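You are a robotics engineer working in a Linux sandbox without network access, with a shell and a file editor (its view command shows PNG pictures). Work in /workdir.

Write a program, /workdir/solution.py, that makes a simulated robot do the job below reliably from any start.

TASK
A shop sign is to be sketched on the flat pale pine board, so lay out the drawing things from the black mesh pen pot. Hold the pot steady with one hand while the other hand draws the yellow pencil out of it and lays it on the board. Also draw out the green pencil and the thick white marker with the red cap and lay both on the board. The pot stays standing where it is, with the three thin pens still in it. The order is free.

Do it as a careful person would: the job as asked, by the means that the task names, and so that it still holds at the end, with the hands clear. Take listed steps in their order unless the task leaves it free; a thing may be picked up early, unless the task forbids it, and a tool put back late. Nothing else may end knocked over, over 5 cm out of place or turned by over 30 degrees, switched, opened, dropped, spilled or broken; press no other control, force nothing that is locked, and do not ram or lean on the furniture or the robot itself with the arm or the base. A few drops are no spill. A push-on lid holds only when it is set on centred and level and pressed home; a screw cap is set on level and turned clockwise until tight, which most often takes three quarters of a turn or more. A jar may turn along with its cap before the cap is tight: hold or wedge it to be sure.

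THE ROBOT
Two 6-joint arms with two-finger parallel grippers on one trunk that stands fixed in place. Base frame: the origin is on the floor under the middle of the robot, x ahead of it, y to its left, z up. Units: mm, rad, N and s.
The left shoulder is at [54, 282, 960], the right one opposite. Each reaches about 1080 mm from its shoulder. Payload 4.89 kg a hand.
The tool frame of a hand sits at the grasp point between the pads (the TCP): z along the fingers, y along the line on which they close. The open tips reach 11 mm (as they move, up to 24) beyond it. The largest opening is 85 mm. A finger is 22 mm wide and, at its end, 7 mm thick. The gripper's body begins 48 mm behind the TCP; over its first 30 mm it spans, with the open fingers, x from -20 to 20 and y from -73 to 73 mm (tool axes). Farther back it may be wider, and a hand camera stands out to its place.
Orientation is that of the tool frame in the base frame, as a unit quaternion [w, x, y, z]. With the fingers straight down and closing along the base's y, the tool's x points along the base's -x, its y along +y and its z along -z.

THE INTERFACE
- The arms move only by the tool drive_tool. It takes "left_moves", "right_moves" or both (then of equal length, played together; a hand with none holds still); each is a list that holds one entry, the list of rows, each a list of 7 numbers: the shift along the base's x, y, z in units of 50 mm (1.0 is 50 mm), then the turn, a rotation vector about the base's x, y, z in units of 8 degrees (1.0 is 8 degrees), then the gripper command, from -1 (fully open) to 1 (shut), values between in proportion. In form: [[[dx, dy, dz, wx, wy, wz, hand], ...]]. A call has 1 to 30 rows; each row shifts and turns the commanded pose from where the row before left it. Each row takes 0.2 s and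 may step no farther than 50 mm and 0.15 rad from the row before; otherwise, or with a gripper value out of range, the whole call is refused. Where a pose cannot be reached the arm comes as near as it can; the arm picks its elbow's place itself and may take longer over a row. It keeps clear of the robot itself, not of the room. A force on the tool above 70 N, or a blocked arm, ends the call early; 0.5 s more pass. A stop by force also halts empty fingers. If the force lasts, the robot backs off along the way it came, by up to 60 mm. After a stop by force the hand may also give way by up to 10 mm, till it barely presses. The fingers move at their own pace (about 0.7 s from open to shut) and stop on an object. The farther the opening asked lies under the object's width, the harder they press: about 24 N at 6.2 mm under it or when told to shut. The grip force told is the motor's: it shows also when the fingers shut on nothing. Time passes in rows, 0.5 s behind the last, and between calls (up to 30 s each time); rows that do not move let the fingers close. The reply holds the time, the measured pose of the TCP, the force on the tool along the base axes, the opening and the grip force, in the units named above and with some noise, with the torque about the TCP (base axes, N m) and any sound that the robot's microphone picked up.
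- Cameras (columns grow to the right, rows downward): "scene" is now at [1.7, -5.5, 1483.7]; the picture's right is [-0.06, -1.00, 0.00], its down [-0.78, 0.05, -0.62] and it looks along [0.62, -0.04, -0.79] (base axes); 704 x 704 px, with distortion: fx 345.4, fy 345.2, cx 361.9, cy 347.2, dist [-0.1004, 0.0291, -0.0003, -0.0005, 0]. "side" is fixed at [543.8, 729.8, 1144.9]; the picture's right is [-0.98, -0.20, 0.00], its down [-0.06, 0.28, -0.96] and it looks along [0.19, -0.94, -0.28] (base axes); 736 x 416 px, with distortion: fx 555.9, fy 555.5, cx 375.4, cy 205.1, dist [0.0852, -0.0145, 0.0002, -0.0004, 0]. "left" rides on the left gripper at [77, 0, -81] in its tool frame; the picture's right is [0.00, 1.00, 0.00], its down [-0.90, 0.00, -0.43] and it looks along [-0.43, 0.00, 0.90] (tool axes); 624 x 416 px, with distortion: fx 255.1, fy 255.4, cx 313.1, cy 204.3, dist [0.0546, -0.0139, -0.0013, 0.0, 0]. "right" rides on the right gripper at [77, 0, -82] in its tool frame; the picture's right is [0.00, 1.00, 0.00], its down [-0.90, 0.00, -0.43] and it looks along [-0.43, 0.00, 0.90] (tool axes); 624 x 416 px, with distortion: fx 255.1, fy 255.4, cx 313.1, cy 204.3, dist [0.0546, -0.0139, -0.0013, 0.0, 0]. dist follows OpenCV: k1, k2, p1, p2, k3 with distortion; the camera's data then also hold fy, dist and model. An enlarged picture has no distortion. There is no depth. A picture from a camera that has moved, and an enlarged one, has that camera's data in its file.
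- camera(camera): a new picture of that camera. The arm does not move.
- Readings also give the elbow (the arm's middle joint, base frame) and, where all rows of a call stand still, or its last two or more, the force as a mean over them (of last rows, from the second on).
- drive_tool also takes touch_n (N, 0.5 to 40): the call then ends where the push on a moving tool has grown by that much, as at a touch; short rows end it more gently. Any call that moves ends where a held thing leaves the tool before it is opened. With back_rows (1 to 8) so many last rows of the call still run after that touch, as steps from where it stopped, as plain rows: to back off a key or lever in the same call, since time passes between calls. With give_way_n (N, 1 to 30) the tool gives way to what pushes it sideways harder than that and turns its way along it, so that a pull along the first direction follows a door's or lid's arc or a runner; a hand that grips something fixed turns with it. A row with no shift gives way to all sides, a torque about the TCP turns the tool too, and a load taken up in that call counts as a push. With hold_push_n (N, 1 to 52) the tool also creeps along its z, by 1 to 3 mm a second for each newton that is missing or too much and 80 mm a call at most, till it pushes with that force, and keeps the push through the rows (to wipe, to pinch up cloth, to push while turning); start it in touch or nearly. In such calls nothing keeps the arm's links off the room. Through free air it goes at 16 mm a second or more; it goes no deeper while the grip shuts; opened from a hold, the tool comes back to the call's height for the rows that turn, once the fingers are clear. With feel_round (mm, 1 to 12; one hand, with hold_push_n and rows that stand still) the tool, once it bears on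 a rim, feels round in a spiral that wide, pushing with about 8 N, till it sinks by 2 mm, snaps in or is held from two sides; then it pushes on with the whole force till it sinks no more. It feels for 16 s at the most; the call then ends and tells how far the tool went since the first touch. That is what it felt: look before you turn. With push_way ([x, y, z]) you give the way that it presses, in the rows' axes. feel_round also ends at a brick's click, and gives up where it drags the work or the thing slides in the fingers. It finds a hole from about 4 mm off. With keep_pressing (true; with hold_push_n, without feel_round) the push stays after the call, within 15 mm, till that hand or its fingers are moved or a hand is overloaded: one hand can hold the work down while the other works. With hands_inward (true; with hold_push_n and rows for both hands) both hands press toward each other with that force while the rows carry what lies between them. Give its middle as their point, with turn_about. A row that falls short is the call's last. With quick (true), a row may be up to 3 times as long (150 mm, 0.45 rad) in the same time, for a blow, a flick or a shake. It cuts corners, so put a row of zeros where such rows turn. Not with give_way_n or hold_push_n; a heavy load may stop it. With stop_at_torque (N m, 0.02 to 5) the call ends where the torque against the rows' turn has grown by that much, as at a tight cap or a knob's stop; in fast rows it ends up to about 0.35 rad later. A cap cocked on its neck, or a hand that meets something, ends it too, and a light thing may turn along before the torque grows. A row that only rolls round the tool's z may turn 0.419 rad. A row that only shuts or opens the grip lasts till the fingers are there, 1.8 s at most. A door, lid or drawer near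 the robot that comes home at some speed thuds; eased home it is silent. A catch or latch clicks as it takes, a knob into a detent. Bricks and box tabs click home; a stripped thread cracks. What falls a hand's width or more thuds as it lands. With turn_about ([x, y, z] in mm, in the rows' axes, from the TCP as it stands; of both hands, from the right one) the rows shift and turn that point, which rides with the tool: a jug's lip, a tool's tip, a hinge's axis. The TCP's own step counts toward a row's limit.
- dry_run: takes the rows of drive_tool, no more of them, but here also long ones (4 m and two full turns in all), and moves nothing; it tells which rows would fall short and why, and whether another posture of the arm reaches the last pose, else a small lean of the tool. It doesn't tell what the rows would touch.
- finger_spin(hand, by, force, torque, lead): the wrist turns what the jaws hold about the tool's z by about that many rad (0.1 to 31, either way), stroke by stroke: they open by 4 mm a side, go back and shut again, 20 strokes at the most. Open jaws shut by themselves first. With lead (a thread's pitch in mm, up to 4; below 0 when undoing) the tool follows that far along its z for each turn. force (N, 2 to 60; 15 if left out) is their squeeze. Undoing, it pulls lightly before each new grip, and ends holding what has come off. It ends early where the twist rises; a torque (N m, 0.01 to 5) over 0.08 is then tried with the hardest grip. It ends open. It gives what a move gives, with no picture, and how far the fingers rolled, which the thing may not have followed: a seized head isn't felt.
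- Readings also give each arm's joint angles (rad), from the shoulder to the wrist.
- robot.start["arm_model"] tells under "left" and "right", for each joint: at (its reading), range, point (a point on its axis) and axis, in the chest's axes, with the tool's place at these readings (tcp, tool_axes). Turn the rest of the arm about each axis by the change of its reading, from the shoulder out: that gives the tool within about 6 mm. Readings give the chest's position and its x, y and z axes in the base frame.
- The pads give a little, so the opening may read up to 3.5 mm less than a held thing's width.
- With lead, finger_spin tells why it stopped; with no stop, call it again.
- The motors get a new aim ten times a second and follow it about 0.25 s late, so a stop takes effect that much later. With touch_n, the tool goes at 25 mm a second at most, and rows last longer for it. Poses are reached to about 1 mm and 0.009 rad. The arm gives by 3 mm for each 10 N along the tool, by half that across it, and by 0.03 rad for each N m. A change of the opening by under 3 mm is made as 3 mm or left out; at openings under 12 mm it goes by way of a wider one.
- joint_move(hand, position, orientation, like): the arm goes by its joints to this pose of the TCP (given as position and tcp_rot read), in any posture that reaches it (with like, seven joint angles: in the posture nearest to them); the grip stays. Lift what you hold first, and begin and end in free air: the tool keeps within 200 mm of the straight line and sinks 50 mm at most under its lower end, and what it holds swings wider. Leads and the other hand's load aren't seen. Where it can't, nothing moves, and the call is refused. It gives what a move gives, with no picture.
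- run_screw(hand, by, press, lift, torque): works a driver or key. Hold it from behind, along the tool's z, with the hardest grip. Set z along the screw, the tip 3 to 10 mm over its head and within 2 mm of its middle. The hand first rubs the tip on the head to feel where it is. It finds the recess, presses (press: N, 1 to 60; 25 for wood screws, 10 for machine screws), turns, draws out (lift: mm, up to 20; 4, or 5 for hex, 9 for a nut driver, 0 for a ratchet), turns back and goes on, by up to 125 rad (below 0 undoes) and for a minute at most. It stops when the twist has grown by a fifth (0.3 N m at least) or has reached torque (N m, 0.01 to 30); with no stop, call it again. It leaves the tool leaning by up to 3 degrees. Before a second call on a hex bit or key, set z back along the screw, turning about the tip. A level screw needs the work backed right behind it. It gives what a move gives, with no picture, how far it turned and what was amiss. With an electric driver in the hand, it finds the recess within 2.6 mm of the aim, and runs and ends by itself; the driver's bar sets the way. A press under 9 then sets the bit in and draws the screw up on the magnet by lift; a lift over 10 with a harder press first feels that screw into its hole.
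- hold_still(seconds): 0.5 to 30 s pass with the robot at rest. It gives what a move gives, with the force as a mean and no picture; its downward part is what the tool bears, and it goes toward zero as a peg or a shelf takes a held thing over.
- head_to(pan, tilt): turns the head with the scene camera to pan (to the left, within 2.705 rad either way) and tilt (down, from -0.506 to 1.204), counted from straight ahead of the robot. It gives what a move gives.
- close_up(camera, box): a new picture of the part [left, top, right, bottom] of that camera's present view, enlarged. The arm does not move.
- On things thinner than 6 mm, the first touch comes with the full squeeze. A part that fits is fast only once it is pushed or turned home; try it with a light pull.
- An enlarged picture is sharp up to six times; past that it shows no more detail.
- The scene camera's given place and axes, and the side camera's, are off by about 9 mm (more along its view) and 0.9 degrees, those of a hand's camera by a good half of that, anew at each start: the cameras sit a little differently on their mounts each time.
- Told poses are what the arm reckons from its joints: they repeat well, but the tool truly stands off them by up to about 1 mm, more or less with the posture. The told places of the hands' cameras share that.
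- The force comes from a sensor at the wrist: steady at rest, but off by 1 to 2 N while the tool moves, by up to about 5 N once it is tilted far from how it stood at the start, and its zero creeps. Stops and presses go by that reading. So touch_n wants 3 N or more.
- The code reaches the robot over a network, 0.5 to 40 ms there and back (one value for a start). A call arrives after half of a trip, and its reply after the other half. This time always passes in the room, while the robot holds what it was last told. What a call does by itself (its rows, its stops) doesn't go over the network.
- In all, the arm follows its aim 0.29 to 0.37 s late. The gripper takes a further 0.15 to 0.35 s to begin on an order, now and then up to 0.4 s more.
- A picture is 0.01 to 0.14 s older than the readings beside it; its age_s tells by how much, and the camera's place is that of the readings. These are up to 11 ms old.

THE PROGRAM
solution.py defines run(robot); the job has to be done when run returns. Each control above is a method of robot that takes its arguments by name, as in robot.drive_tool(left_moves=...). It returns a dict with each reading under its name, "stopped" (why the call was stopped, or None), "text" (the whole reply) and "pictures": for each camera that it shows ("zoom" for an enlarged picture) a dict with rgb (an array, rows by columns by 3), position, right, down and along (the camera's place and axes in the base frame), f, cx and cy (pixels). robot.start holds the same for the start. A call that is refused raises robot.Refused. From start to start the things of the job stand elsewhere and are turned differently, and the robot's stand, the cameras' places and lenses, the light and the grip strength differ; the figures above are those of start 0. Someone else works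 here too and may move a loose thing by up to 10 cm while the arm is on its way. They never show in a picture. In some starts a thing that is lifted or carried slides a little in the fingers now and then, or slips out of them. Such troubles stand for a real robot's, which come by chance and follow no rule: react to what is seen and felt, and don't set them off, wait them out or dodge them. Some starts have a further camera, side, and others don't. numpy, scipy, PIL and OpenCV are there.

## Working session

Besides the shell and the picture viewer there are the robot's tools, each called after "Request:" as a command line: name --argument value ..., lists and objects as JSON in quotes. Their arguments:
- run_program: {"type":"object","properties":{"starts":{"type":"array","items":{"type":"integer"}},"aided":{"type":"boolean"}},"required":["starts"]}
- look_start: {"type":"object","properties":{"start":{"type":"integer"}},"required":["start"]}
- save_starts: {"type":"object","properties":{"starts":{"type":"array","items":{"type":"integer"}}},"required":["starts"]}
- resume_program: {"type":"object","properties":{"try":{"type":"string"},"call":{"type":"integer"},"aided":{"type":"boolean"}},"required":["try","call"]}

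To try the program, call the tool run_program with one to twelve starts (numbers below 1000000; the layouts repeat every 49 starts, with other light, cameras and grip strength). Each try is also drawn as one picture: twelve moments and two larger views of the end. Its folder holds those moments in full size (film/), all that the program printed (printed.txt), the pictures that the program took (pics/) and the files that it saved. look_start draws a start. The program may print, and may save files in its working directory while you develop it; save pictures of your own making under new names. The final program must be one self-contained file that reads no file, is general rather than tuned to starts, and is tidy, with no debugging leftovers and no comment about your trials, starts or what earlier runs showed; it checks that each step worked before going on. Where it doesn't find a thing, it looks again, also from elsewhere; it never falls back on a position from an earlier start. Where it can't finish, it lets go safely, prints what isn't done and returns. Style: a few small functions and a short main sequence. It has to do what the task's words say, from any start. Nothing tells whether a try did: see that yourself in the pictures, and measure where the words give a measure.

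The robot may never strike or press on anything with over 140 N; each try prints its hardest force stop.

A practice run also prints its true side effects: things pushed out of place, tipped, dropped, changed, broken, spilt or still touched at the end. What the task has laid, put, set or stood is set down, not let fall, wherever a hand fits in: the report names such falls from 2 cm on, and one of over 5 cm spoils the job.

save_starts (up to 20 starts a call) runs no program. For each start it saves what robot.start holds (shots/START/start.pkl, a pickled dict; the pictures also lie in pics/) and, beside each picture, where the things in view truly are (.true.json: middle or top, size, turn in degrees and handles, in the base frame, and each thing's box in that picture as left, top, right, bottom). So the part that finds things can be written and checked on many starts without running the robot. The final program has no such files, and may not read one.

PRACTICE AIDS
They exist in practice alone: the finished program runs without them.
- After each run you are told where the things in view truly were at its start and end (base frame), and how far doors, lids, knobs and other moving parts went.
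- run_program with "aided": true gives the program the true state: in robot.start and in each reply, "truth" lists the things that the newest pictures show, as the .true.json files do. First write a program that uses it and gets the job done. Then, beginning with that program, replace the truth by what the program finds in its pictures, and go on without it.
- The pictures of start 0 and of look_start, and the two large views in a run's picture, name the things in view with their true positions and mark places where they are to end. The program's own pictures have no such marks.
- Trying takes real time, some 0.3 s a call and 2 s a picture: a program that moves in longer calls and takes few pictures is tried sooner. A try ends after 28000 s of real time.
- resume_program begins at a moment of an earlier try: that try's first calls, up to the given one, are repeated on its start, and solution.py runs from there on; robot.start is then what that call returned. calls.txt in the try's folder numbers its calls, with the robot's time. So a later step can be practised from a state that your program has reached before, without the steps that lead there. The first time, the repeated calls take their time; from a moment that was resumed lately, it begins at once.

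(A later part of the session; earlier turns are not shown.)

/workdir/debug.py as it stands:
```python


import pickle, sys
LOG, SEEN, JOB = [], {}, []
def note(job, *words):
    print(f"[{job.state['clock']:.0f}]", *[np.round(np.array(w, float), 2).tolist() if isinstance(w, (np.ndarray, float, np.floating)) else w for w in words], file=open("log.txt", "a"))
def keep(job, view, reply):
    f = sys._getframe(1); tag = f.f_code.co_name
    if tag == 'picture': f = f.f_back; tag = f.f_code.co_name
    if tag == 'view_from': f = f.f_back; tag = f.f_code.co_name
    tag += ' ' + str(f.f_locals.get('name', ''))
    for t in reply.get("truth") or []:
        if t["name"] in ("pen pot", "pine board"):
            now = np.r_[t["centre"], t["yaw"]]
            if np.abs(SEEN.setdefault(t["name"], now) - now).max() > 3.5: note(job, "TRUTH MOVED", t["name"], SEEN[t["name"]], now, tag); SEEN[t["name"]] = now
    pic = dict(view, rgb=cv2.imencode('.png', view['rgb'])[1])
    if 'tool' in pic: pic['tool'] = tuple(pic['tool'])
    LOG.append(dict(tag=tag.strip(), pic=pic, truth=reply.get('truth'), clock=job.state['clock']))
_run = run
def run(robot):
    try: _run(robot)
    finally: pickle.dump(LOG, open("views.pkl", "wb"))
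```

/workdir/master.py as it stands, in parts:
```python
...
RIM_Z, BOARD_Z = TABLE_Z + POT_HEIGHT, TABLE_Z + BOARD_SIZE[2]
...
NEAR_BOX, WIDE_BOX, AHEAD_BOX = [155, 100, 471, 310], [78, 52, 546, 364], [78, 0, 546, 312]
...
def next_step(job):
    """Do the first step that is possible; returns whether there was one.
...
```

```bash
cd /workdir; sed -n 680,1023p master.py; cat build.py
```

```text
    """Move the hand in a straight line, by at most pace mm a row."""
    whole = steps_along(Pose(*map(np.array, zip(job.pose(hand), goal))))
    count = int(max(np.linalg.norm(whole[0, :3]) * 50 / pace, np.linalg.norm(whole[0, 3:]) * 2)) + 1
    return drive(job, hand, np.repeat(whole / count, count, 0), **guards)


def travel(job, room, hand, goal):
    stops = route(room, hand, job.pose(hand), goal, job.opening[hand], job.held[hand])
    if stops is None:
        raise Failed(f"the {hand} arm has no free way")
    for stop in stops:
        swing(job, hand, stop)


def set_fingers(job, hand, opening):
    job.opening[hand], job.held[hand] = opening, None
    drive(job, hand, np.zeros((4, 6)))


def park(job, room, hand):
    travel(job, room, hand, parked(hand))
    if job.opening[hand] < OPEN:
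        set_fingers(job, hand, OPEN)


def withdraw(job, hand):
    """Set down what the hand still holds, let go, back off along the fingers and park."""
    if np.linalg.norm(job.pose(hand).p - parked(hand).p) < 10:
        return
    if job.held[hand] is not None:
        glide(job, hand, moved(job.pose(hand), (TABLE_Z - job.pose(hand).p[2]) * UP), 5.0, touch_n=4)
    set_fingers(job, hand, min(job.gap(hand) + 12, OPEN))
    if job.pose(hand).p[2] < 950:
        glide(job, hand, moved(job.pose(hand), ahead=-HOLD_STANDOFF), 10.0)
    park(job, replace(job.room, keep_out=40.0), hand)


# Looking

def picture(job, hand, box=None):
    reply = job.robot.close_up(camera=hand, box=box) if box else job.robot.camera(camera=hand)
    view = dict(reply["pictures"]["zoom" if box else hand], tool=job.pose(hand), hand=hand)
    keep(job, view, reply)  #D
    if job.gap(hand) > OPEN - 1:
        job.finger_views[hand].append(view)
    return view


def calibrated(job, view):
    return corrected(view, job.mount.get(view["hand"], np.zeros(4)))


def view_from(job, room, hand, target, heading, elevation, away, box):
    """A list of the one picture that the hand takes of the target, empty if it cannot get there."""
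    goal = view_pose(room, hand, target, heading, elevation, away, job.opening[hand], job.held[hand])
    stops = goal and route(room, hand, job.pose(hand), goal, job.opening[hand], job.held[hand])
    for stop in stops or []:
        swing(job, hand, stop)
    return [picture(job, hand, box)] if stops else []


def wide_views(job):
    """Pictures of the whole table, taken as they are needed: the head's first, then each hand's."""
    job.state = job.robot.head_to(pan=0.05, tilt=0.75)
    scene = job.robot.camera(camera="scene")["pictures"]["scene"]
    u, v = map(int, project(scene, np.array([780.0, 70.0, TABLE_Z])))
    reply = job.robot.close_up(camera="scene", box=[u - 190, v - 190, u + 190, v + 190])
    keep(job, reply["pictures"]["zoom"], reply)  #D
    yield reply["pictures"]["zoom"]
    for hand in MIRROR:
        swing(job, hand, Pose(LOOKOUT * MIRROR[hand], tool_axes(0, 70)))
        view = calibrated(job, picture(job, hand))
        swing(job, hand, parked(hand))
        yield view


def overview(job):
    """Find the table's back edge, the pot and the board roughly."""
    room = job.room
    for view in wide_views(job):
        back = find_back_edge([view], np.array([780.0, 70.0, TABLE_Z]))
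        pot, pot_fit = spot_pot(view, np.array([back - TABLE_DEPTH / 2, 100, TABLE_Z]))
        board, board_fit = find_board(view, (back - TABLE_DEPTH / 2, -60), (160, 340))
        note(job, "head", back, pot, pot_fit, board, board_fit)  #D
        if pot_fit > 0.36 and board_fit > 0.4:
            room.back, room.pot, room.board = back, pot, board
            if room.easel is None:
                room.easel = np.array([back - 120, min(board[1] - 300, -420)])
            return
    raise Failed("the pot or the board is not in sight")


def take_views(job):
    """Pictures of the pot from all round and of the board from above, by both hands."""
    room = job.room
    rough, middle = replace(room, keep_out=70.0, back=room.back - 10), room.pot + 90 * UP
    round_pot = []
    for heading, elevation in ((25, 28), (-20, 50), (-65, 28)):
        round_pot += view_from(job, rough, "left", middle, heading, elevation, 290, NEAR_BOX)
    park(job, rough, "left")
    for heading, elevation in ((25, 50), (65, 28)):
        round_pot += view_from(job, rough, "right", middle, heading, elevation, 290, NEAR_BOX)
    over_board = view_from(job, rough, "right", np.r_[room.board[:2], BOARD_Z], 10, 70, 300, WIDE_BOX)
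    park(job, rough, "right")
    if len(round_pot) < 2 or not over_board:
        raise Failed("the hands cannot see the pot and the board")
    job.mount = {hand: mount_error(views[-8:]) for hand, views in job.finger_views.items() if views}
    return [calibrated(job, view) for view in round_pot], calibrated(job, over_board[0])


def seek(job, name):
    """Search the whole table for a thing that is neither in the pot nor on the board."""
    room = job.room
    for wide in wide_views(job):
        ends, fit = find_lying(wide, KINDS[name], room, (room.back - TABLE_DEPTH / 2, 80), 620)
        note(job, "   wide", name, fit, ends.round())  #D
        hand, middle = "left" if ends[:, 1].mean() > 0 else "right", ends.mean(0)
        views = view_from(job, room, hand, middle, 20 * MIRROR[hand][1], 70, 280, WIDE_BOX) if fit > 0.05 else []
        park(job, room, hand)
        for view in views:
            ends, fit = find_lying(calibrated(job, view), KINDS[name], room, middle, 120)
            note(job, "   near", name, fit, ends.round())  #D
            if fit > 0.15:
                room.things[name] = ends
                return


def note_lying(room, view, names):
    for name in names:
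        ends, fit = find_lying(view, KINDS[name], room, room.board, 150)
        note(JOB[0], "   lying", name, fit, ends.round())  #D
        if fit > 0.15:
            room.things[name] = ends


def survey(job):
    """Find the pot, the board and every thing afresh."""
    room = job.room
    overview(job)
    round_pot, over_board = take_views(job)
    pot, pot_fit, round_pot = find_pot(round_pot, room.pot)
    board, board_fit = find_board(over_board, room.board, (50, 50))
    note(job, "survey", job.mount["left"], job.mount["right"], pot, pot_fit, board, board_fit, len(round_pot))  #D
    if job.doubts(pot_fit, 0.25) or job.doubts(board_fit, 0.45):
        raise Failed("the pot or the board is not where the first look showed it")
    room.back, room.pot, room.board, room.things = find_back_edge(round_pot, pot - [30, 0, 0]), pot, board, {}
    for name, kind in KINDS.items():
        ends, fit = find_standing(round_pot, kind, pot)
        note(job, "  ", name, fit, ends.round())  #D
        if fit > 0.1:
            room.things[name] = ends
    note_lying(room, over_board, [name for name in WANTED if name not in room.things])
    for name in [name for name in WANTED if name not in room.things]:
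        seek(job, name)


# The steps of the job

def hold_pot(job, hold):
    """Close the left hand round the pot, in small steps so as not to jolt the pens."""
    travel(job, job.room, "left", moved(hold, ahead=-HOLD_STANDOFF))
    pot, fit = pot_again(calibrated(job, picture(job, "left", WIDE_BOX)), job.room.pot, hold.R[:, 1])
    note(job, "holdpot", fit, (pot - job.room.pot) @ hold.R[:, 1])  #D
    if job.doubts(fit, 0.45):
        raise Failed("the pot is not where it was")
    hold = moved(hold, pot - job.room.pot)
    glide(job, "left", moved(hold, ahead=-STANDOFF))
    glide(job, "left", hold, 5.0, touch_n=6)
    expect_at(job, "left", hold)
    for opening in np.linspace(OPEN, 2 * POT_RADIUS - 8, 5)[1:]:
        set_fingers(job, "left", opening)
    note(job, "hold gap", job.gap("left"), job.state["left_grip_force"], job.state["left_contact_force"])  #D
    if job.gap("left") < 2 * POT_RADIUS - 6:
        raise Failed("the fingers did not close on the pot")


def release_pot(job):
    set_fingers(job, "left", OPEN)
    glide(job, "left", moved(job.pose("left"), ahead=-HOLD_STANDOFF), 10.0)
    park(job, job.room, "left")


def aim(job, name, grasp):
    """From just in front of the grasp, check that the thing has not moved and centre the fingers on it."""
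    room, side = job.room, grasp.pose.R[:, 1]
    view, ends = calibrated(job, picture(job, grasp.hand, AHEAD_BOX)), room.things[name]
    seen, fit = find_again(view, KINDS[name], ends, side, POT_HEIGHT * room.in_pot(name))
    share = (grasp.pose.p - ends[0]) @ unit(ends[1] - ends[0]) / KINDS[name].length
    shift = np.array([1 - share, share]) @ (seen - ends) @ side * (fit > 0.2)
    note(job, "aim", name, grasp.hand, fit, shift)  #D
    if job.doubts(fit, 0.14):
        raise Failed(f"the {name} is not seen where it was")
    return moved(grasp.pose, (np.clip(shift, -3, 3) if room.in_pot(name) else shift) * side)


def take(job, name, grasp):
    """Close the fingers on the thing and check that they hold it alone."""
    hand, width = grasp.hand, 2 * KINDS[name].radius
    job.opening[hand] = grasp.opening
    travel(job, job.room, hand, moved(grasp.pose, ahead=-STANDOFF))
    goal = aim(job, name, grasp)
    job.room.tried.append(goal.R)
    glide(job, hand, moved(goal, ahead=-45))
    glide(job, hand, goal, 5.0, touch_n=6)
    expect_at(job, hand, goal)
    job.laid.discard(name)
    set_fingers(job, hand, 0.0)
    note(job, "gap", job.gap(hand), job.state[hand + "_grip_force"], job.state[hand + "_contact_force"])  #D
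    picture(job, hand, AHEAD_BOX)  #D
    if not width - 4.5 < job.gap(hand) < width + 3.5:
        raise Failed(f"the fingers did not close on the {name} alone")
    job.held[hand] = to_tool(grasp.pose, job.room.things.pop(name))


def find_board_again(job, hand):
    """With a thing in the hand, look from higher up for a board that has been moved, and for what lies on it."""
    room = job.room
    for view in view_from(job, room, hand, np.r_[room.board[:2], BOARD_Z] + [120, 0, 0], 0, 62, 470, None):
        view = calibrated(job, dict(view, rgb=view["rgb"][:250]))
        board, fit = find_board(view, room.board, (130, 130))
        note(job, "board again", board, fit)  #D
        if fit > 0.35:
            room.board = board
            note_lying(room, view, job.laid)


def carry(job, name, hand):
    """Bring the held thing over a free place on the board; returns the pose that lays it there."""
    for least in (0.45, 0.3, -1):
        goal = plan_lay(job.room, hand, name, job.pose(hand), job.held[hand])
        if goal is None:
            raise Failed(f"there is no place for the {name}")
        travel(job, job.room, hand, moved(goal, ABOVE * UP))
        fit = board_in_place(calibrated(job, picture(job, hand)), job.room.board)
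        note(job, "board", fit, job.gap(hand))  #D
        if fit > least:
            return goal
        find_board_again(job, hand)


def lay(job, name, hand, goal):
    """Lower the thing until it touches the board, let go and rise."""
    ends = to_base(goal, job.held[hand])
    glide(job, hand, moved(goal, 25 * UP))
    glide(job, hand, goal, 4.0, touch_n=4)
    left = job.pose(hand).p[2] - goal.p[2]
    note(job, "down", left, job.state[hand + "_contact_force"], job.gap(hand))  #D
    if left > 4:
        glide(job, hand, moved(goal, 0.3 * left * unit(goal.p - ends[0])), 2.0, touch_n=6)
        note(job, "down more", job.pose(hand).p[2] - goal.p[2], job.state[hand + "_contact_force"])  #D
    picture(job, hand)  #D
    set_fingers(job, hand, 2 * KINDS[name].radius + 12)
    job.room.things[name] = ends
    job.laid.add(name)
    glide(job, hand, moved(goal, ABOVE * UP))
    park(job, job.room, hand)


def transfer(job, name, grasp, hold):
    """Move one thing to the board, with the pot held meanwhile if a hold is given."""
    note(job, "plan", name, grasp.hand, grasp.pose.p, grasp.pose.R[:, 2], grasp.worth, hold and hold.R[:, 2])  #D
    if hold:
        hold_pot(job, hold)
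    take(job, name, grasp)
    top = moved(job.pose(grasp.hand), grasp.rise * UP)
    glide(job, grasp.hand, top, 10.0)
    expect_at(job, grasp.hand, top)
    lay(job, name, grasp.hand, carry(job, name, grasp.hand))
    if hold:
        release_pot(job)


def lean_over(job, name, grasp, places):
    """Lean a thing that only the left hand reaches to the pot's near side; its foot stays in the pot."""
    ends = job.room.things[name]
    note(job, "lean", grasp.pose.R[:, 2], places[-1])  #D
    take(job, name, grasp)
    start = job.pose("left")
    for place in places:
        glide(job, "left", carried(start, ends, place), 4.0, touch_n=6)
    picture(job, "left", AHEAD_BOX)  #D
    set_fingers(job, "left", grasp.opening)
    job.room.things[name] = places[-1]
    glide(job, "left", moved(job.pose("left"), ahead=-STANDOFF), 10.0)
    park(job, job.room, "left")


def next_step(job):
    """Do the first step that is possible; returns whether there was one.

    The yellow pencil only ever leaves a pot that is held."""
    room = job.room
    room.brush = 1.5 * job.failures
    names = [name for name in job.to_do() if name in room.things]
    for name in sorted(names, key=room.in_pot):
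        hold, grasp = plan_hold(room, name) if name == "yellow pencil" else (None, None)
        if not grasp and not (name == "yellow pencil" and room.in_pot(name)):
            grasp = plan_grasp(room, MIRROR, name)
        if grasp:
            transfer(job, name, grasp, hold)
            return True
    if room.in_pot("yellow pencil"):
        grasp, places = plan_lean(room, "yellow pencil")
        if grasp:
            lean_over(job, "yellow pencil", grasp, places)
            return True
    return False


def clear_hands(job):
    for hand in MIRROR:
        try:
            withdraw(job, hand)
        except (Failed, job.robot.Refused) as why:
            print(f"The {hand} hand could not be parked: {why}")


def report(job):
    missing = [f"the {name} is not laid on the board" for name in job.to_do()]
    missing += [f"the {name} is not seen in the pot" for name in KINDS if name not in WANTED and not job.room.in_pot(name)]
    print("Not done: " + "; ".join(missing) if missing else "Done: both pencils and the marker lie on the board.")


def run(robot):
    job = Job(robot)
    JOB.append(job)  #D
    for _ in range(14):
        try:
            for hand in MIRROR if job.room.pot is None else ():
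                swing(job, hand, parked(hand))
            survey(job)
            if not job.to_do():
                break
            if not next_step(job):
                raise Failed("nothing that is left to do is in reach")
            job.failures, job.room.tried = 0, []
        except (Failed, robot.Refused) as why:
            print("Looking again:", why)
            note(job, "FAILED", why)  #D
            job.failures += 1
            clear_hands(job)
            if job.failures > 4:
                break
    report(job)
import sys
L=open('master.py').read().splitlines(True)
if 'final' in sys.argv: out=''.join(l for l in L if not l.rstrip().endswith('#D'))
else: out=''.join(L)+open('debug.py').read()
open('solution.py','w').write(out)
```

```bash
cd /workdir; cp master.py old/master_017.py; python3 - <<'E'
s=open('master.py').read()
s=s.replace('''def next_step(job):
    """Do the first step that is possible; returns whether there was one.

    The yellow pencil only ever leaves a pot that is held."""
    room = job.room
    room.brush = 1.5 * job.failures
''','''def next_step(job, brush):
    """Do the first step that is possible; returns whether there was one.

    The yellow pencil only ever leaves a pot that is held."""
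    room = job.room
    room.brush = brush
''')
s=s.replace('''            if not next_step(job):
''','''            if not any(next_step(job, job.failures + brush) for brush in (0.0, 2.0)):
''')
open('master.py','w').write(s)
E
python3 build.py; cat debug.py; cat t_log.py
```

```text
import pickle, sys
LOG, SEEN, JOB = [], {}, []
def note(job, *words):
    print(f"[{job.state['clock']:.0f}]", *[np.round(np.array(w, float), 2).tolist() if isinstance(w, (np.ndarray, float, np.floating)) else w for w in words], file=open("log.txt", "a"))
def keep(job, view, reply):
    f = sys._getframe(1); tag = f.f_code.co_name
    if tag == 'picture': f = f.f_back; tag = f.f_code.co_name
    if tag == 'view_from': f = f.f_back; tag = f.f_code.co_name
    tag += ' ' + str(f.f_locals.get('name', ''))
    for t in reply.get("truth") or []:
        if t["name"] in ("pen pot", "pine board"):
            now = np.r_[t["centre"], t["yaw"]]
            if np.abs(SEEN.setdefault(t["name"], now) - now).max() > 3.5: note(job, "TRUTH MOVED", t["name"], SEEN[t["name"]], now, tag); SEEN[t["name"]] = now
    pic = dict(view, rgb=cv2.imencode('.png', view['rgb'])[1])
    if 'tool' in pic: pic['tool'] = tuple(pic['tool'])
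    LOG.append(dict(tag=tag.strip(), pic=pic, truth=reply.get('truth'), clock=job.state['clock']))
_run = run
def run(robot):
    try: _run(robot)
    finally: pickle.dump(LOG, open("views.pkl", "wb"))
import sys,re
for d in sys.argv[1:]:
    print('==',d)
    for l in open(f'runs/{d}/log.txt'):
        if not l.startswith('['): continue
        if re.match(r'\[\d+\] (   (red|blue|black|green|yellow|marker)|head|survey|hold gap)',l): continue
        print(l.rstrip().replace('.0,',',').replace('.0]',']').replace(' pencil','')[:150])
```

Request:
run_program --starts '[26,27,28,29,31,34,36,38,39,40,41,46]'

```text
start 26: the program ran to its end; ended at 281 s after 135 calls; force stops 0; side effects: none; picture: runs/018_start26/film.png
truly, at the start (base frame, mm): pen pot middle [675.0, 84.0, 784.0], turned -27.0 degrees; pencil middle [702.0, 101.0, 824.0], turned -146.0 degrees; pine board middle [771.0, -133.0, 745.0], turned 7.0 degrees; pencil middle [648.0, 66.0, 824.0], turned 35.0 degrees; marker pen middle [661.0, 93.0, 806.0], turned 79.0 degrees; pen middle [675.0, 112.0, 810.0], turned -91.0 degrees; pen middle [700.0, 70.0, 810.0], turned 155.0 degrees; pen middle [678.0, 55.0, 810.0], turned 93.0 degrees; earring card middle [906.0, 420.0, 1306.0], turned -90.0 degrees; table easel middle [808.0, -520.0, 938.0], turned -138.0 degrees
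truly, at the end (base frame, mm): pen pot middle [675.0, 83.0, 784.0], turned -28.0 degrees; pencil middle [758.0, -133.0, 759.0], turned -90.0 degrees; pine board middle [771.0, -133.0, 745.0], turned 7.0 degrees; pencil middle [825.0, -123.0, 759.0], turned -83.0 degrees; marker pen middle [784.0, -129.0, 764.0], turned -90.0 degrees; table easel middle [808.0, -520.0, 938.0], turned -138.0 degrees
Done: both pencils and the marker lie on the board.

start 27: the program ran to its end; ended at 297 s after 136 calls; force stops 0; side effects: none; picture: runs/018_start27/film.png
truly, at the start (base frame, mm): pen pot middle [691.0, 232.0, 784.0], turned 170.0 degrees; pencil middle [671.0, 207.0, 824.0], turned 51.0 degrees; pine board middle [776.0, -94.0, 745.0], turned -156.0 degrees; pencil middle [711.0, 257.0, 824.0], turned -127.0 degrees; marker pen middle [707.0, 227.0, 806.0], turned -83.0 degrees; pen middle [680.0, 258.0, 810.0], turned -70.0 degrees; pen middle [664.0, 237.0, 810.0], turned -8.0 degrees; pen middle [700.0, 205.0, 810.0], turned 106.0 degrees; earring card middle [956.0, 420.0, 1306.0], turned -90.0 degrees; earring card middle [956.0, 540.0, 1306.0], turned -90.0 degrees
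truly, at the end (base frame, mm): pen pot middle [691.0, 231.0, 784.0], turned 170.0 degrees; pencil middle [725.0, -119.0, 759.0], turned -66.0 degrees; pine board middle [776.0, -94.0, 745.0], turned -156.0 degrees; pencil middle [826.0, -71.0, 759.0], turned -66.0 degrees; marker pen middle [775.0, -93.0, 764.0], turned -51.0 degrees; pen middle [680.0, 258.0, 809.0], turned -70.0 degrees; pen middle [663.0, 236.0, 810.0], turned 3.0 degrees; table easel middle [858.0, -520.0, 938.0], turned -138.0 degrees; pen middle [700.0, 205.0, 810.0], turned 106.0 degrees
Done: both pencils and the marker lie on the board.

start 28: the program ran to its end; ended at 412 s after 201 calls; force stops 0; side effects: none; picture: runs/018_start28/film.png
truly, at the start (base frame, mm): pen pot middle [848.0, 260.0, 784.0], turned -175.0 degrees; pencil middle [835.0, 231.0, 824.0], turned 66.0 degrees; pine board middle [807.0, -27.0, 745.0], turned -80.0 degrees; pencil middle [861.0, 289.0, 824.0], turned -113.0 degrees; marker pen middle [865.0, 259.0, 806.0], turned -69.0 degrees; pen middle [831.0, 283.0, 810.0], turned -55.0 degrees; pen middle [820.0, 258.0, 810.0], turned 7.0 degrees; pen middle [864.0, 236.0, 810.0], turned 121.0 degrees
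truly, at the end (base frame, mm): pen pot middle [848.0, 259.0, 784.0], turned -176.0 degrees; pencil middle [810.0, -86.0, 759.0], turned 1.0 degrees; pine board middle [807.0, -27.0, 745.0], turned -80.0 degrees; pencil middle [792.0, 27.0, 759.0], turned 10.0 degrees; marker pen middle [806.0, -29.0, 764.0], turned 11.0 degrees; table easel middle [858.0, -520.0, 938.0], turned -138.0 degrees
Looking again: the pot or the board is not where the first look showed it
Looking again: the pot or the board is not where the first look showed it
Looking again: the pot or the board is not where the first look showed it
Looking again: the pot or the board is not where the first look showed it
Done: both pencils and the marker lie on the board.

start 29: the program ran to its end; ended at 294 s after 133 calls; force stops 0; side effects: none; picture: runs/018_start29/film.png
truly, at the start (base frame, mm): pen pot middle [750.0, 120.0, 784.0], turned 137.0 degrees; pencil middle [720.0, 110.0, 824.0], turned 18.0 degrees; pine board middle [866.0, -136.0, 745.0], turned 89.0 degrees; pencil middle [780.0, 129.0, 824.0], turned -161.0 degrees; marker pen middle [761.0, 107.0, 806.0], turned -116.0 degrees; pen middle [730.0, 140.0, 810.0], turned -41.0 degrees; pen middle [755.0, 148.0, 810.0], turned -103.0 degrees; pen middle [743.0, 92.0, 810.0], turned 73.0 degrees; earring card middle [956.0, 470.0, 1306.0], turned -90.0 degrees; table easel middle [858.0, -470.0, 938.0], turned -138.0 degrees
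truly, at the end (base frame, mm): pen pot middle [751.0, 120.0, 784.0], turned 137.0 degrees; pencil middle [866.0, -176.0, 759.0], turned -2.0 degrees; pine board middle [866.0, -136.0, 745.0], turned 89.0 degrees; pencil middle [866.0, -80.0, 759.0], turned -1.0 degrees; marker pen middle [867.0, -135.0, 764.0], turned -2.0 degrees; table easel middle [858.0, -470.0, 938.0], turned -138.0 degrees; dust cloth middle [468.0, -759.0, 756.0], its own corners [[629.0, -820.0, 736.0], [450.0, -809.0, 736.0], [300.0, -709.0, 736.0], [521.0, -701.0, 738.0]], 20% lying open
Done: both pencils and the marker lie on the board.

start 31: the program ran to its end; ended at 280 s after 132 calls; force stops 0; side effects: none; picture: runs/018_start31/film.png
truly, at the start (base frame, mm): pen pot middle [815.0, 188.0, 784.0], turned 11.0 degrees; pencil middle [825.0, 218.0, 824.0], turned -108.0 degrees; pine board middle [737.0, -159.0, 745.0], turned 16.0 degrees; pencil middle [805.0, 157.0, 824.0], turned 73.0 degrees; marker pen middle [798.0, 187.0, 806.0], turned 117.0 degrees; pen middle [797.0, 210.0, 810.0], turned -53.0 degrees; pen middle [835.0, 167.0, 810.0], turned 131.0 degrees; pen middle [843.0, 192.0, 810.0], turned -167.0 degrees
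truly, at the end (base frame, mm): pen pot middle [815.0, 187.0, 784.0], turned 10.0 degrees; pencil middle [679.0, -175.0, 759.0], turned -73.0 degrees; pine board middle [737.0, -159.0, 745.0], turned 16.0 degrees; pencil middle [787.0, -141.0, 759.0], turned -73.0 degrees; marker pen middle [732.0, -157.0, 765.0], turned -72.0 degrees; table easel middle [858.0, -570.0, 938.0], turned -138.0 degrees
Done: both pencils and the marker lie on the board.

start 34: the program ran to its end; ended at 282 s after 136 calls; force stops 0; side effects: none; picture: runs/018_start34/film.png
truly, at the start (base frame, mm): pen pot middle [762.0, 120.0, 784.0], turned 167.0 degrees; pencil middle [741.0, 96.0, 824.0], turned 48.0 degrees; pine board middle [750.0, -136.0, 745.0], turned -26.0 degrees; pencil middle [783.0, 143.0, 824.0], turned -131.0 degrees; marker pen middle [778.0, 114.0, 806.0], turned -86.0 degrees; pen middle [770.0, 93.0, 810.0], turned 103.0 degrees; pen middle [735.0, 127.0, 810.0], turned -11.0 degrees; pen middle [752.0, 147.0, 810.0], turned -73.0 degrees; table easel middle [808.0, -570.0, 938.0], turned -138.0 degrees
truly, at the end (base frame, mm): pen pot middle [762.0, 120.0, 784.0], turned 168.0 degrees; pencil middle [775.0, -152.0, 759.0], turned 63.0 degrees; pine board middle [750.0, -136.0, 745.0], turned -26.0 degrees; pencil middle [699.0, -115.0, 759.0], turned 64.0 degrees; marker pen middle [733.0, -128.0, 764.0], turned -118.0 degrees; table easel middle [808.0, -570.0, 938.0], turned -138.0 degrees
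Done: both pencils and the marker lie on the board.

start 36: the program ran to its end; ended at 285 s after 133 calls; force stops 0; side effects: none; picture: runs/018_start36/film.png
truly, at the start (base frame, mm): pen pot middle [756.0, 120.0, 784.0], turned -87.0 degrees; pencil middle [785.0, 105.0, 824.0], turned 154.0 degrees; pine board middle [760.0, -81.0, 745.0], turned 10.0 degrees; pencil middle [727.0, 134.0, 824.0], turned -25.0 degrees; marker pen middle [757.0, 136.0, 806.0], turned 19.0 degrees; earring card middle [906.0, 470.0, 1306.0], turned -90.0 degrees; pen middle [780.0, 134.0, 810.0], turned -151.0 degrees; pen middle [733.0, 103.0, 810.0], turned 33.0 degrees; pen middle [756.0, 92.0, 810.0], turned 95.0 degrees; earring card middle [906.0, 590.0, 1306.0], turned -90.0 degrees; table easel middle [808.0, -470.0, 938.0], turned -138.0 degrees
truly, at the end (base frame, mm): pen pot middle [756.0, 120.0, 784.0], turned -87.0 degrees; pencil middle [792.0, -74.0, 759.0], turned -64.0 degrees; pine board middle [760.0, -81.0, 745.0], turned 10.0 degrees; pencil middle [708.0, -91.0, 759.0], turned -79.0 degrees; marker pen middle [744.0, -84.0, 765.0], turned -80.0 degrees; table easel middle [808.0, -470.0, 938.0], turned -138.0 degrees; dust cloth middle [418.0, -759.0, 756.0], its own corners [[579.0, -820.0, 736.0], [400.0, -809.0, 736.0], [250.0, -709.0, 736.0], [471.0, -701.0, 738.0]], 20% lying open
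Done: both pencils and the marker lie on the board.

start 38: the program ran to its end; ended at 290 s after 134 calls; force stops 0; side effects: none; picture: runs/018_start38/film.png
truly, at the start (base frame, mm): pen pot middle [814.0, 238.0, 784.0], turned 170.0 degrees; pencil middle [794.0, 213.0, 824.0], turned 51.0 degrees; pine board middle [719.0, -166.0, 745.0], turned -113.0 degrees; pencil middle [834.0, 262.0, 824.0], turned -128.0 degrees; marker pen middle [830.0, 233.0, 806.0], turned -84.0 degrees; pen middle [803.0, 264.0, 810.0], turned -70.0 degrees; pen middle [787.0, 244.0, 810.0], turned -8.0 degrees; pen middle [823.0, 211.0, 810.0], turned 106.0 degrees; earring card middle [906.0, 370.0, 1306.0], turned -90.0 degrees; earring card middle [906.0, 490.0, 1306.0], turned -90.0 degrees; table easel middle [808.0, -570.0, 938.0], turned -138.0 degrees
truly, at the end (base frame, mm): pen pot middle [814.0, 238.0, 784.0], turned 170.0 degrees; pencil middle [739.0, -112.0, 759.0], turned -24.0 degrees; pine board middle [719.0, -166.0, 745.0], turned -113.0 degrees; pencil middle [695.0, -216.0, 759.0], turned -23.0 degrees; marker pen middle [718.0, -166.0, 764.0], turned -17.0 degrees; table easel middle [808.0, -570.0, 938.0], turned -138.0 degrees
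Done: both pencils and the marker lie on the board.

start 39: the program ran to its end; ended at 277 s after 132 calls; force stops 0; side effects: none; picture: runs/018_start39/film.png
truly, at the start (base frame, mm): pen pot middle [672.0, 202.0, 784.0], turned -32.0 degrees; pencil middle [700.0, 217.0, 824.0], turned -151.0 degrees; pine board middle [726.0, -114.0, 745.0], turned -146.0 degrees; pencil middle [644.0, 187.0, 824.0], turned 30.0 degrees; marker pen middle [659.0, 213.0, 806.0], turned 75.0 degrees; pen middle [674.0, 230.0, 810.0], turned -96.0 degrees; earring card middle [906.0, 490.0, 1306.0], turned -90.0 degrees; earring card middle [906.0, 370.0, 1306.0], turned -90.0 degrees; pen middle [695.0, 186.0, 810.0], turned 150.0 degrees; pen middle [672.0, 173.0, 810.0], turned 88.0 degrees
truly, at the end (base frame, mm): pen pot middle [673.0, 202.0, 784.0], turned -32.0 degrees; pencil middle [676.0, -143.0, 759.0], turned -41.0 degrees; pine board middle [726.0, -114.0, 745.0], turned -146.0 degrees; pencil middle [772.0, -84.0, 759.0], turned -57.0 degrees; marker pen middle [720.0, -117.0, 764.0], turned -48.0 degrees; table easel middle [808.0, -570.0, 938.0], turned -138.0 degrees; pen middle [675.0, 230.0, 810.0], turned -96.0 degrees; pen middle [673.0, 173.0, 809.0], turned 89.0 degrees; pen middle [697.0, 187.0, 810.0], turned 154.0 degrees
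Done: both pencils and the marker lie on the board.

start 40: the program ran to its end; ended at 290 s after 132 calls; force stops 0; side effects: none; picture: runs/018_start40/film.png
truly, at the start (base frame, mm): pen pot middle [649.0, 176.0, 784.0], turned 126.0 degrees; pencil middle [617.0, 172.0, 824.0], turned 7.0 degrees; pine board middle [751.0, -119.0, 745.0], turned -50.0 degrees; pencil middle [681.0, 180.0, 824.0], turned -172.0 degrees; marker pen middle [657.0, 161.0, 806.0], turned -128.0 degrees; pen middle [633.0, 199.0, 810.0], turned -52.0 degrees; pen middle [660.0, 202.0, 810.0], turned -114.0 degrees; table easel middle [808.0, -520.0, 938.0], turned -138.0 degrees; pen middle [637.0, 150.0, 810.0], turned 62.0 degrees; earring card middle [906.0, 420.0, 1306.0], turned -90.0 degrees; earring card middle [906.0, 540.0, 1306.0], turned -90.0 degrees
truly, at the end (base frame, mm): pen pot middle [649.0, 176.0, 784.0], turned 126.0 degrees; pencil middle [776.0, -151.0, 759.0], turned 39.0 degrees; pine board middle [751.0, -119.0, 745.0], turned -50.0 degrees; pencil middle [713.0, -77.0, 759.0], turned 39.0 degrees; marker pen middle [748.0, -118.0, 763.0], turned 39.0 degrees; table easel middle [808.0, -520.0, 938.0], turned -138.0 degrees; pen middle [632.0, 198.0, 810.0], turned -42.0 degrees; pen middle [660.0, 202.0, 809.0], turned -114.0 degrees; pen middle [637.0, 150.0, 810.0], turned 62.0 degrees
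Done: both pencils and the marker lie on the board.

start 41: the program ran to its end; ended at 289 s after 134 calls; force stops 0; side effects: none; picture: runs/018_start41/film.png
truly, at the start (base frame, mm): pen pot middle [792.0, 117.0, 784.0], turned -162.0 degrees; pencil middle [786.0, 85.0, 824.0], turned 79.0 degrees; pine board middle [780.0, -110.0, 745.0], turned -176.0 degrees; pencil middle [798.0, 148.0, 824.0], turned -100.0 degrees; marker pen middle [809.0, 120.0, 806.0], turned -56.0 degrees; pen middle [770.0, 135.0, 810.0], turned -42.0 degrees; pen middle [765.0, 109.0, 810.0], turned 20.0 degrees; earring card middle [906.0, 470.0, 1306.0], turned -90.0 degrees; pen middle [812.0, 97.0, 810.0], turned 134.0 degrees; table easel middle [808.0, -470.0, 938.0], turned -138.0 degrees; earring card middle [906.0, 590.0, 1306.0], turned -90.0 degrees
truly, at the end (base frame, mm): pen pot middle [793.0, 117.0, 784.0], turned -162.0 degrees; pencil middle [836.0, -106.0, 759.0], turned -80.0 degrees; pine board middle [780.0, -110.0, 745.0], turned -176.0 degrees; pencil middle [725.0, -112.0, 759.0], turned -86.0 degrees; marker pen middle [778.0, -109.0, 765.0], turned -87.0 degrees; table easel middle [808.0, -470.0, 938.0], turned -138.0 degrees; dust cloth middle [418.0, -759.0, 756.0], its own corners [[579.0, -820.0, 736.0], [400.0, -809.0, 736.0], [250.0, -709.0, 736.0], [471.0, -701.0, 738.0]], 20% lying open
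Done: both pencils and the marker lie on the board.

start 46: the program ran to its end; ended at 287 s after 135 calls; force stops 0; side effects: none; picture: runs/018_start46/film.png
truly, at the start (base frame, mm): pen pot middle [717.0, 161.0, 784.0], turned -41.0 degrees; pencil middle [747.0, 171.0, 824.0], turned -160.0 degrees; pine board middle [695.0, -82.0, 745.0], turned -15.0 degrees; pencil middle [687.0, 150.0, 824.0], turned 21.0 degrees; marker pen middle [706.0, 173.0, 806.0], turned 66.0 degrees; pen middle [723.0, 188.0, 810.0], turned -105.0 degrees; pen middle [738.0, 142.0, 810.0], turned 141.0 degrees; pen middle [713.0, 132.0, 810.0], turned 79.0 degrees; earring card middle [906.0, 470.0, 1306.0], turned -90.0 degrees; earring card middle [906.0, 590.0, 1306.0], turned -90.0 degrees; table easel middle [808.0, -470.0, 938.0], turned -138.0 degrees
truly, at the end (base frame, mm): pen pot middle [717.0, 160.0, 784.0], turned -41.0 degrees; pencil middle [636.0, -66.0, 759.0], turned -107.0 degrees; pine board middle [695.0, -82.0, 745.0], turned -15.0 degrees; pencil middle [750.0, -98.0, 759.0], turned -105.0 degrees; marker pen middle [692.0, -83.0, 764.0], turned 67.0 degrees; table easel middle [808.0, -470.0, 938.0], turned -138.0 degrees; dust cloth middle [418.0, -759.0, 756.0], its own corners [[579.0, -820.0, 736.0], [400.0, -809.0, 736.0], [250.0, -709.0, 736.0], [471.0, -701.0, 738.0]], 20% lying open
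Done: both pencils and the marker lie on the board.
```

```bash
cd /workdir; grep -E "head|survey|FAILED|plan" runs/018_start28/log.txt | cut -c1-230; for s in 26 27 29 31 34 36 38 39 40 41 46; do echo $s; grep -E "survey" runs/018_start$s/log.txt | awk '{print $(NF-5), $(NF-1)}' | tr '\n' ';'; echo; done; cat t_v.py
```

```text
[6] head 1005.0 [875.0, 276.0, 735.0] 0.55 [832.7, -12.58, 0.17] 0.95
[34] survey [1.58, 3.85, -5.27, 0.01] [1.85, -3.77, 0.64, -0.0] [849.01, 259.2, 735.0] 0.35 [803.09, -29.68, 0.16] 0.36 5
[34] FAILED the pot or the board is not where the first look showed it
[36] head 1005.0 [875.0, 276.0, 735.0] 0.57 [832.61, -12.55, 0.17] 0.94
[64] survey [1.37, 3.86, -5.31, 0.01] [1.85, -3.82, 0.68, -0.0] [849.05, 259.13, 735.0] 0.39 [803.11, -29.72, 0.17] 0.36 5
[64] plan green pencil left [863.42, 307.58, 877.46] [0.0, -0.9, -0.44] 13.18 None
[109] head 1005.0 [875.0, 276.0, 735.0] 0.57 [831.8, -11.86, 0.17] 0.94
[137] survey [1.29, 3.92, -5.4, 0.01] [1.78, -3.85, 0.68, -0.0] [849.05, 258.78, 735.0] 0.35 [803.35, -29.67, 0.17] 0.35 5
[137] FAILED the pot or the board is not where the first look showed it
[140] head 1005.0 [875.0, 276.0, 735.0] 0.57 [831.94, -11.71, 0.17] 0.94
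[168] survey [1.24, 3.98, -5.42, 0.01] [1.78, -3.87, 0.72, -0.0] [849.06, 259.1, 735.0] 0.35 [803.22, -29.65, 0.16] 0.35 5
[168] plan yellow pencil right [823.93, 214.14, 877.37] [0.52, 0.74, -0.44] 13.96 [0.6, -0.72, -0.34]
[249] head 1005.0 [875.0, 280.0, 735.0] 0.61 [832.47, -12.5, 0.17] 0.94
[277] survey [1.03, 4.1, -5.27, 0.01] [1.88, -3.78, 0.5, -0.0] [848.92, 258.03, 735.0] 0.35 [806.03, -28.09, 0.18] 0.35 5
[277] FAILED the pot or the board is not where the first look showed it
[280] head 1005.0 [875.0, 280.0, 735.0] 0.61 [832.57, -12.74, 0.17] 0.94
[308] survey [1.14, 4.1, -5.3, 0.01] [1.91, -3.82, 0.32, -0.0] [848.73, 258.13, 735.0] 0.34 [806.64, -27.48, 0.19] 0.35 5
[308] plan marker left [862.81, 263.4, 874.22] [0.12, -0.45, -0.88] 9.77 None
[353] head 1005.0 [871.0, 280.0, 735.0] 0.66 [832.32, -12.46, 0.17] 0.94
[381] survey [1.28, 4.11, -5.38, 0.01] [2.05, -3.82, 0.08, -0.0] [848.42, 258.05, 735.0] 0.36 [800.87, -29.44, 0.17] 0.35 5
[381] FAILED the pot or the board is not where the first look showed it
[383] head 1005.0 [871.0, 280.0, 735.0] 0.66 [832.43, -12.49, 0.17] 0.94
[412] survey [1.16, 4.07, -5.35, 0.01] [1.98, -3.89, 0.18, -0.0] [848.7, 257.97, 735.0] 0.38 [806.72, -27.75, 0.19] 0.35 5
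26
0.54 0.85;0.53 0.87;0.51 0.87;0.57 0.86;
27
0.56 0.86;0.52 0.85;0.53 0.85;0.58 0.85;
29
0.55 0.9;0.53 0.89;0.56 0.89;0.58 0.89;
31
0.53 0.85;0.5 0.82;0.52 0.82;0.53 0.84;
34
0.47 0.85;0.48 0.85;0.52 0.85;0.55 0.85;
36
0.49 0.84;0.49 0.86;0.52 0.85;0.58 0.86;
38
0.36 0.59;0.35 0.58;0.38 0.55;0.31 0.55;
39
0.52 0.85;0.52 0.78;0.57 0.79;0.57 0.78;
40
0.54 0.83;0.55 0.83;0.55 0.83;0.62 0.84;
41
0.45 0.83;0.48 0.86;0.48 0.82;0.48 0.85;
46
0.55 0.94;0.61 0.87;0.52 0.88;0.52 0.87;
import sys
from truth import *
V=views('runs/'+sys.argv[1])
if len(sys.argv)==2:
    for i,v in enumerate(V): print(i,round(v['clock']),v['tag'],v['pic'].get('hand'),end=' | ')
else:
    idx=list(map(int,sys.argv[2].split(',')))
    ims=[cv2.resize(V[i]['pic']['rgb'],(624,416)) for i in idx]
    sheet(ims,int(sys.argv[3]) if len(sys.argv)>3 else 2)
    for i in idx:
        print(i,V[i]['clock'],V[i]['tag'],[(t['name'],t['centre'],t.get('yaw'),t.get('tilt')) for t in V[i]['truth'] or [] if t['name'] in('pen','pencil','marker pen','pen pot')])
```

View /workdir/runs/018_start28/film.png

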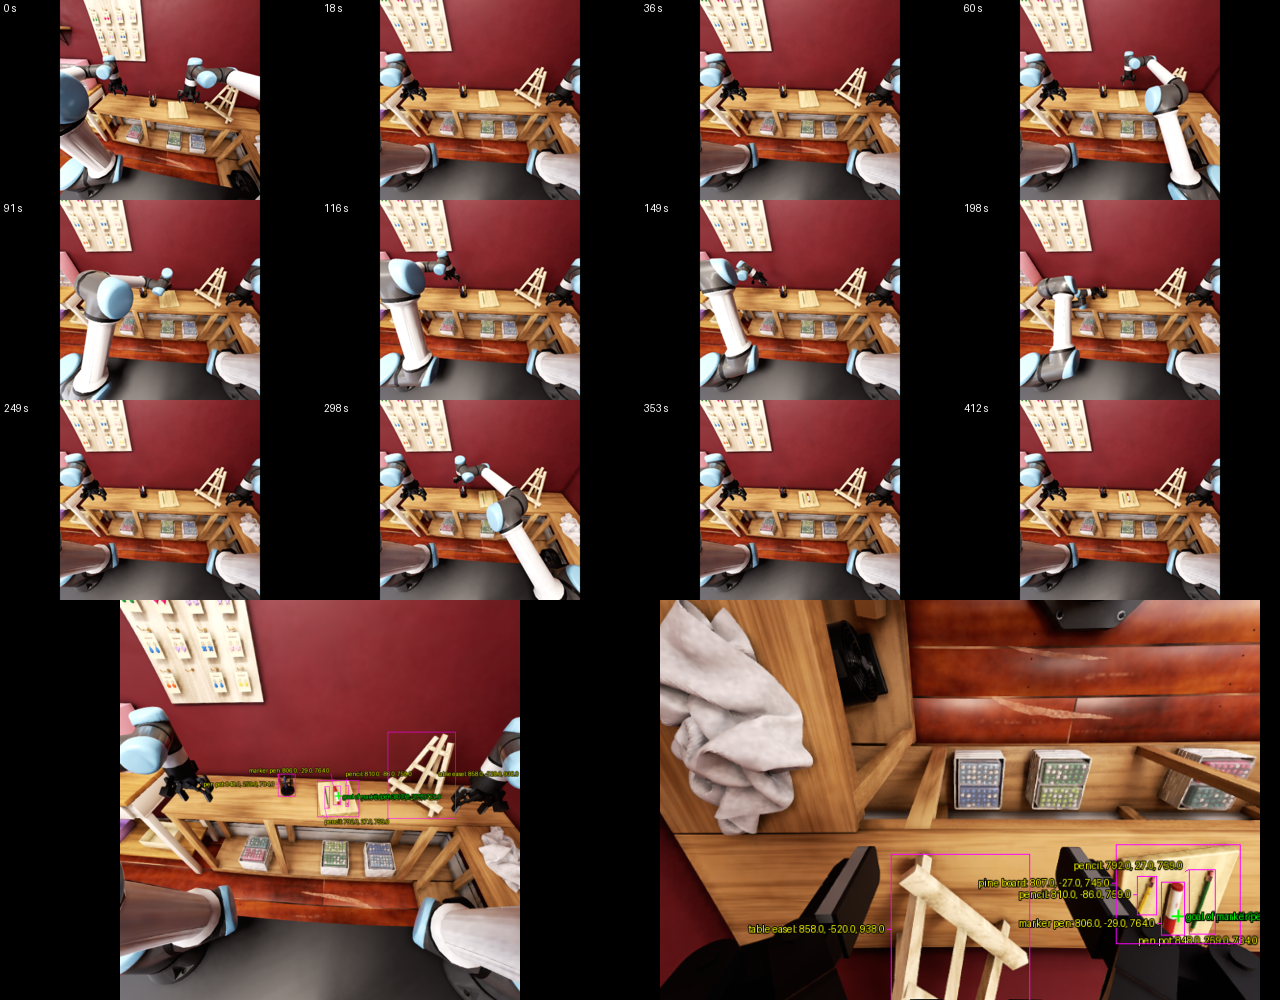

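```bash
cd /workdir; python3 t_v.py 018_start28 | cut -c1-600; echo; python3 t_v.py 018_start28 6,5,0,2 2 | cut -c1-100
```

```text
0 6 wide_views None | 1 10 take_views left | 2 12 take_views left | 3 15 take_views left | 4 24 take_views right | 5 27 take_views right | 6 30 take_views right | 7 36 wide_views None | 8 40 take_views left | 9 42 take_views left | 10 45 take_views left | 11 54 take_views right | 12 56 take_views right | 13 60 take_views right | 14 73 aim green pencil left | 15 79 take green pencil left | 16 91 carry green pencil left | 17 95 lay green pencil left | 18 109 wide_views None | 19 113 take_views left | 20 116 take_views left | 21 118 take_views left | 22 127 take_views right | 23 130 take_views ri

6 29.7 take_views []
5 26.6 take_views []
0 6.0 wide_views []
2 12.5 take_views []
```

View /workdir/pics/m.png

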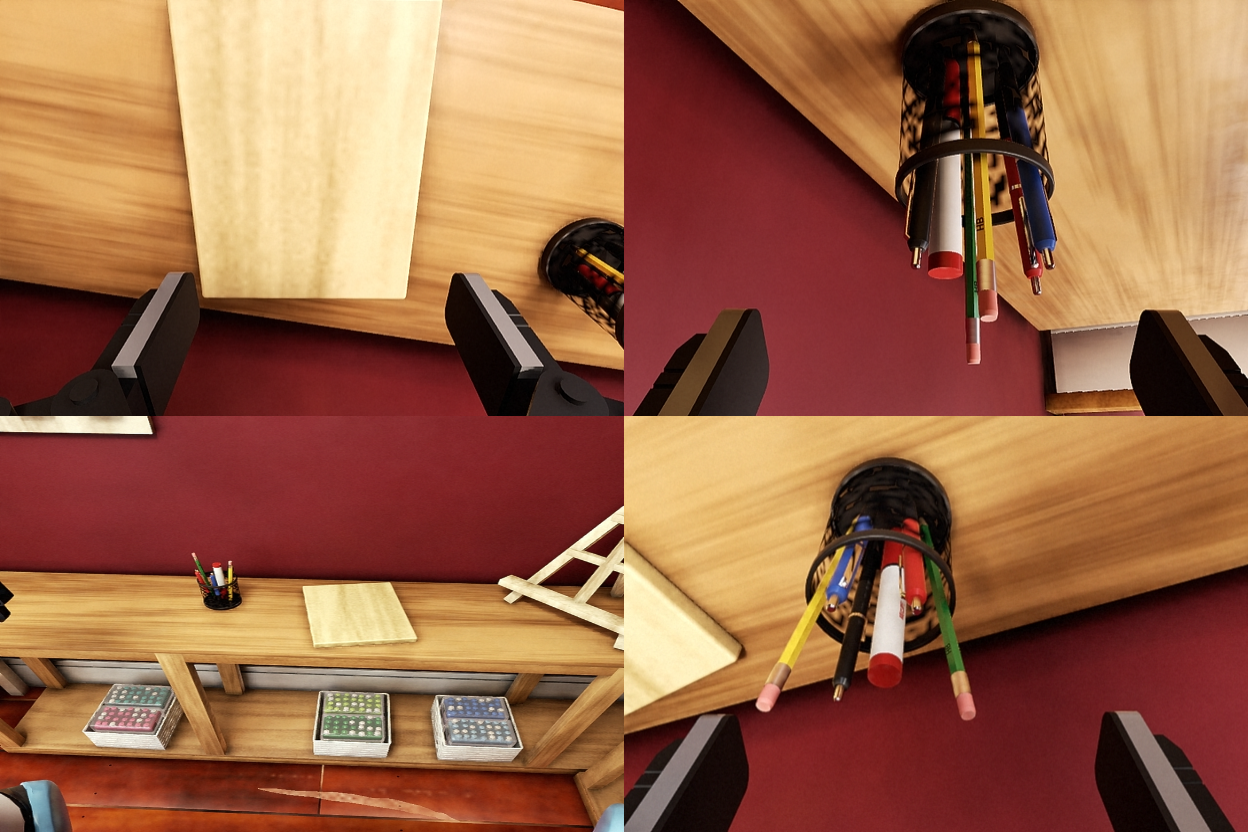

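```bash
cd /workdir; python3 - <<'E'
s=open('master.py').read()
s=s.replace('''np.r_[room.board[:2], BOARD_Z], 10, 70, 300, WIDE_BOX)''','''np.r_[room.board[:2], BOARD_Z] - [15, 0, 0], 10, 70, 330, WIDE_BOX)''')
open('master.py','w').write(s)
E
python3 build.py; python3 t_log.py 018_start{26,27,29,31,34,36,38,39,40,41,46} | grep -E "==|aim|down|board|STOP|FAILED" | awk '/==/{printf "\n%s ",$2} /aim/{printf "aim %s/%s ",$(NF-1),$NF} /board/{printf "b %s ",$3} /down/{printf "d %s ",$3} /STOP/{printf "STOP "}'
```

```text
018_start26 aim 0.59/-0.17 b 0.82 d 0.35 aim 0.24/-1.01 b 0.56 d -0.13 aim 0.36/-0.04 b 0.5 d 0.11 
018_start27 aim 0.5/0.72 b 0.75 d -0.54 aim 0.36/1.79 b 0.75 d 1.53 aim 0.56/1.2 b 0.44 b again b 0.45 d -0.2 
018_start29 aim 0.46/-1.06 b 0.75 d 0.53 aim 0.5/-0.28 b 0.75 d 0.25 aim 0.44/-0.88 b 0.62 d -0.34 
018_start31 aim 0.36/-0.31 b 0.74 d -0.06 aim 0.34/-0.79 b 0.81 d 0.07 aim 0.34/-0.47 b 0.86 d 0.54 
018_start34 aim 0.37/-0.42 b 0.75 d -0.15 aim 0.57/0.31 b 0.87 d 0.42 aim 0.48/-1.22 b 0.5 d -0.38 
018_start36 aim 0.69/-0.35 b 0.87 d 0.09 aim 0.42/3.85 b 0.72 d 0.76 aim 0.59/-1.02 b 0.87 d -0.58 
018_start38 aim 0.63/-0.58 b 0.86 d 0.82 aim 0.4/1.25 b 0.8 d 0.25 aim 0.7/-2.49 b 0.62 d -0.11 
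018_start39 aim 0.35/0.23 b 0.65 d 0.54 aim 0.3/-0.58 b 0.64 d -0.34 aim 0.39/-1.87 b 0.58 d 0.24 
018_start40 aim 0.32/-0.99 b 0.87 d -0.37 aim 0.63/-0.32 b 0.8 d 0.4 aim 0.22/-2.04 b 0.5 d -1.01 
018_start41 aim 0.57/0.3 b 0.76 d -0.21 aim 0.38/1.89 b 0.64 d 0.15 aim 0.48/-1.59 b 0.86 STOP d 1.76 
018_start46 aim 0.53/2.46 b 0.87 d -0.05 aim 0.62/-0.19 b 0.87 d 0.02 aim 0.41/-1.96 b 0.62 d -0.09 
```

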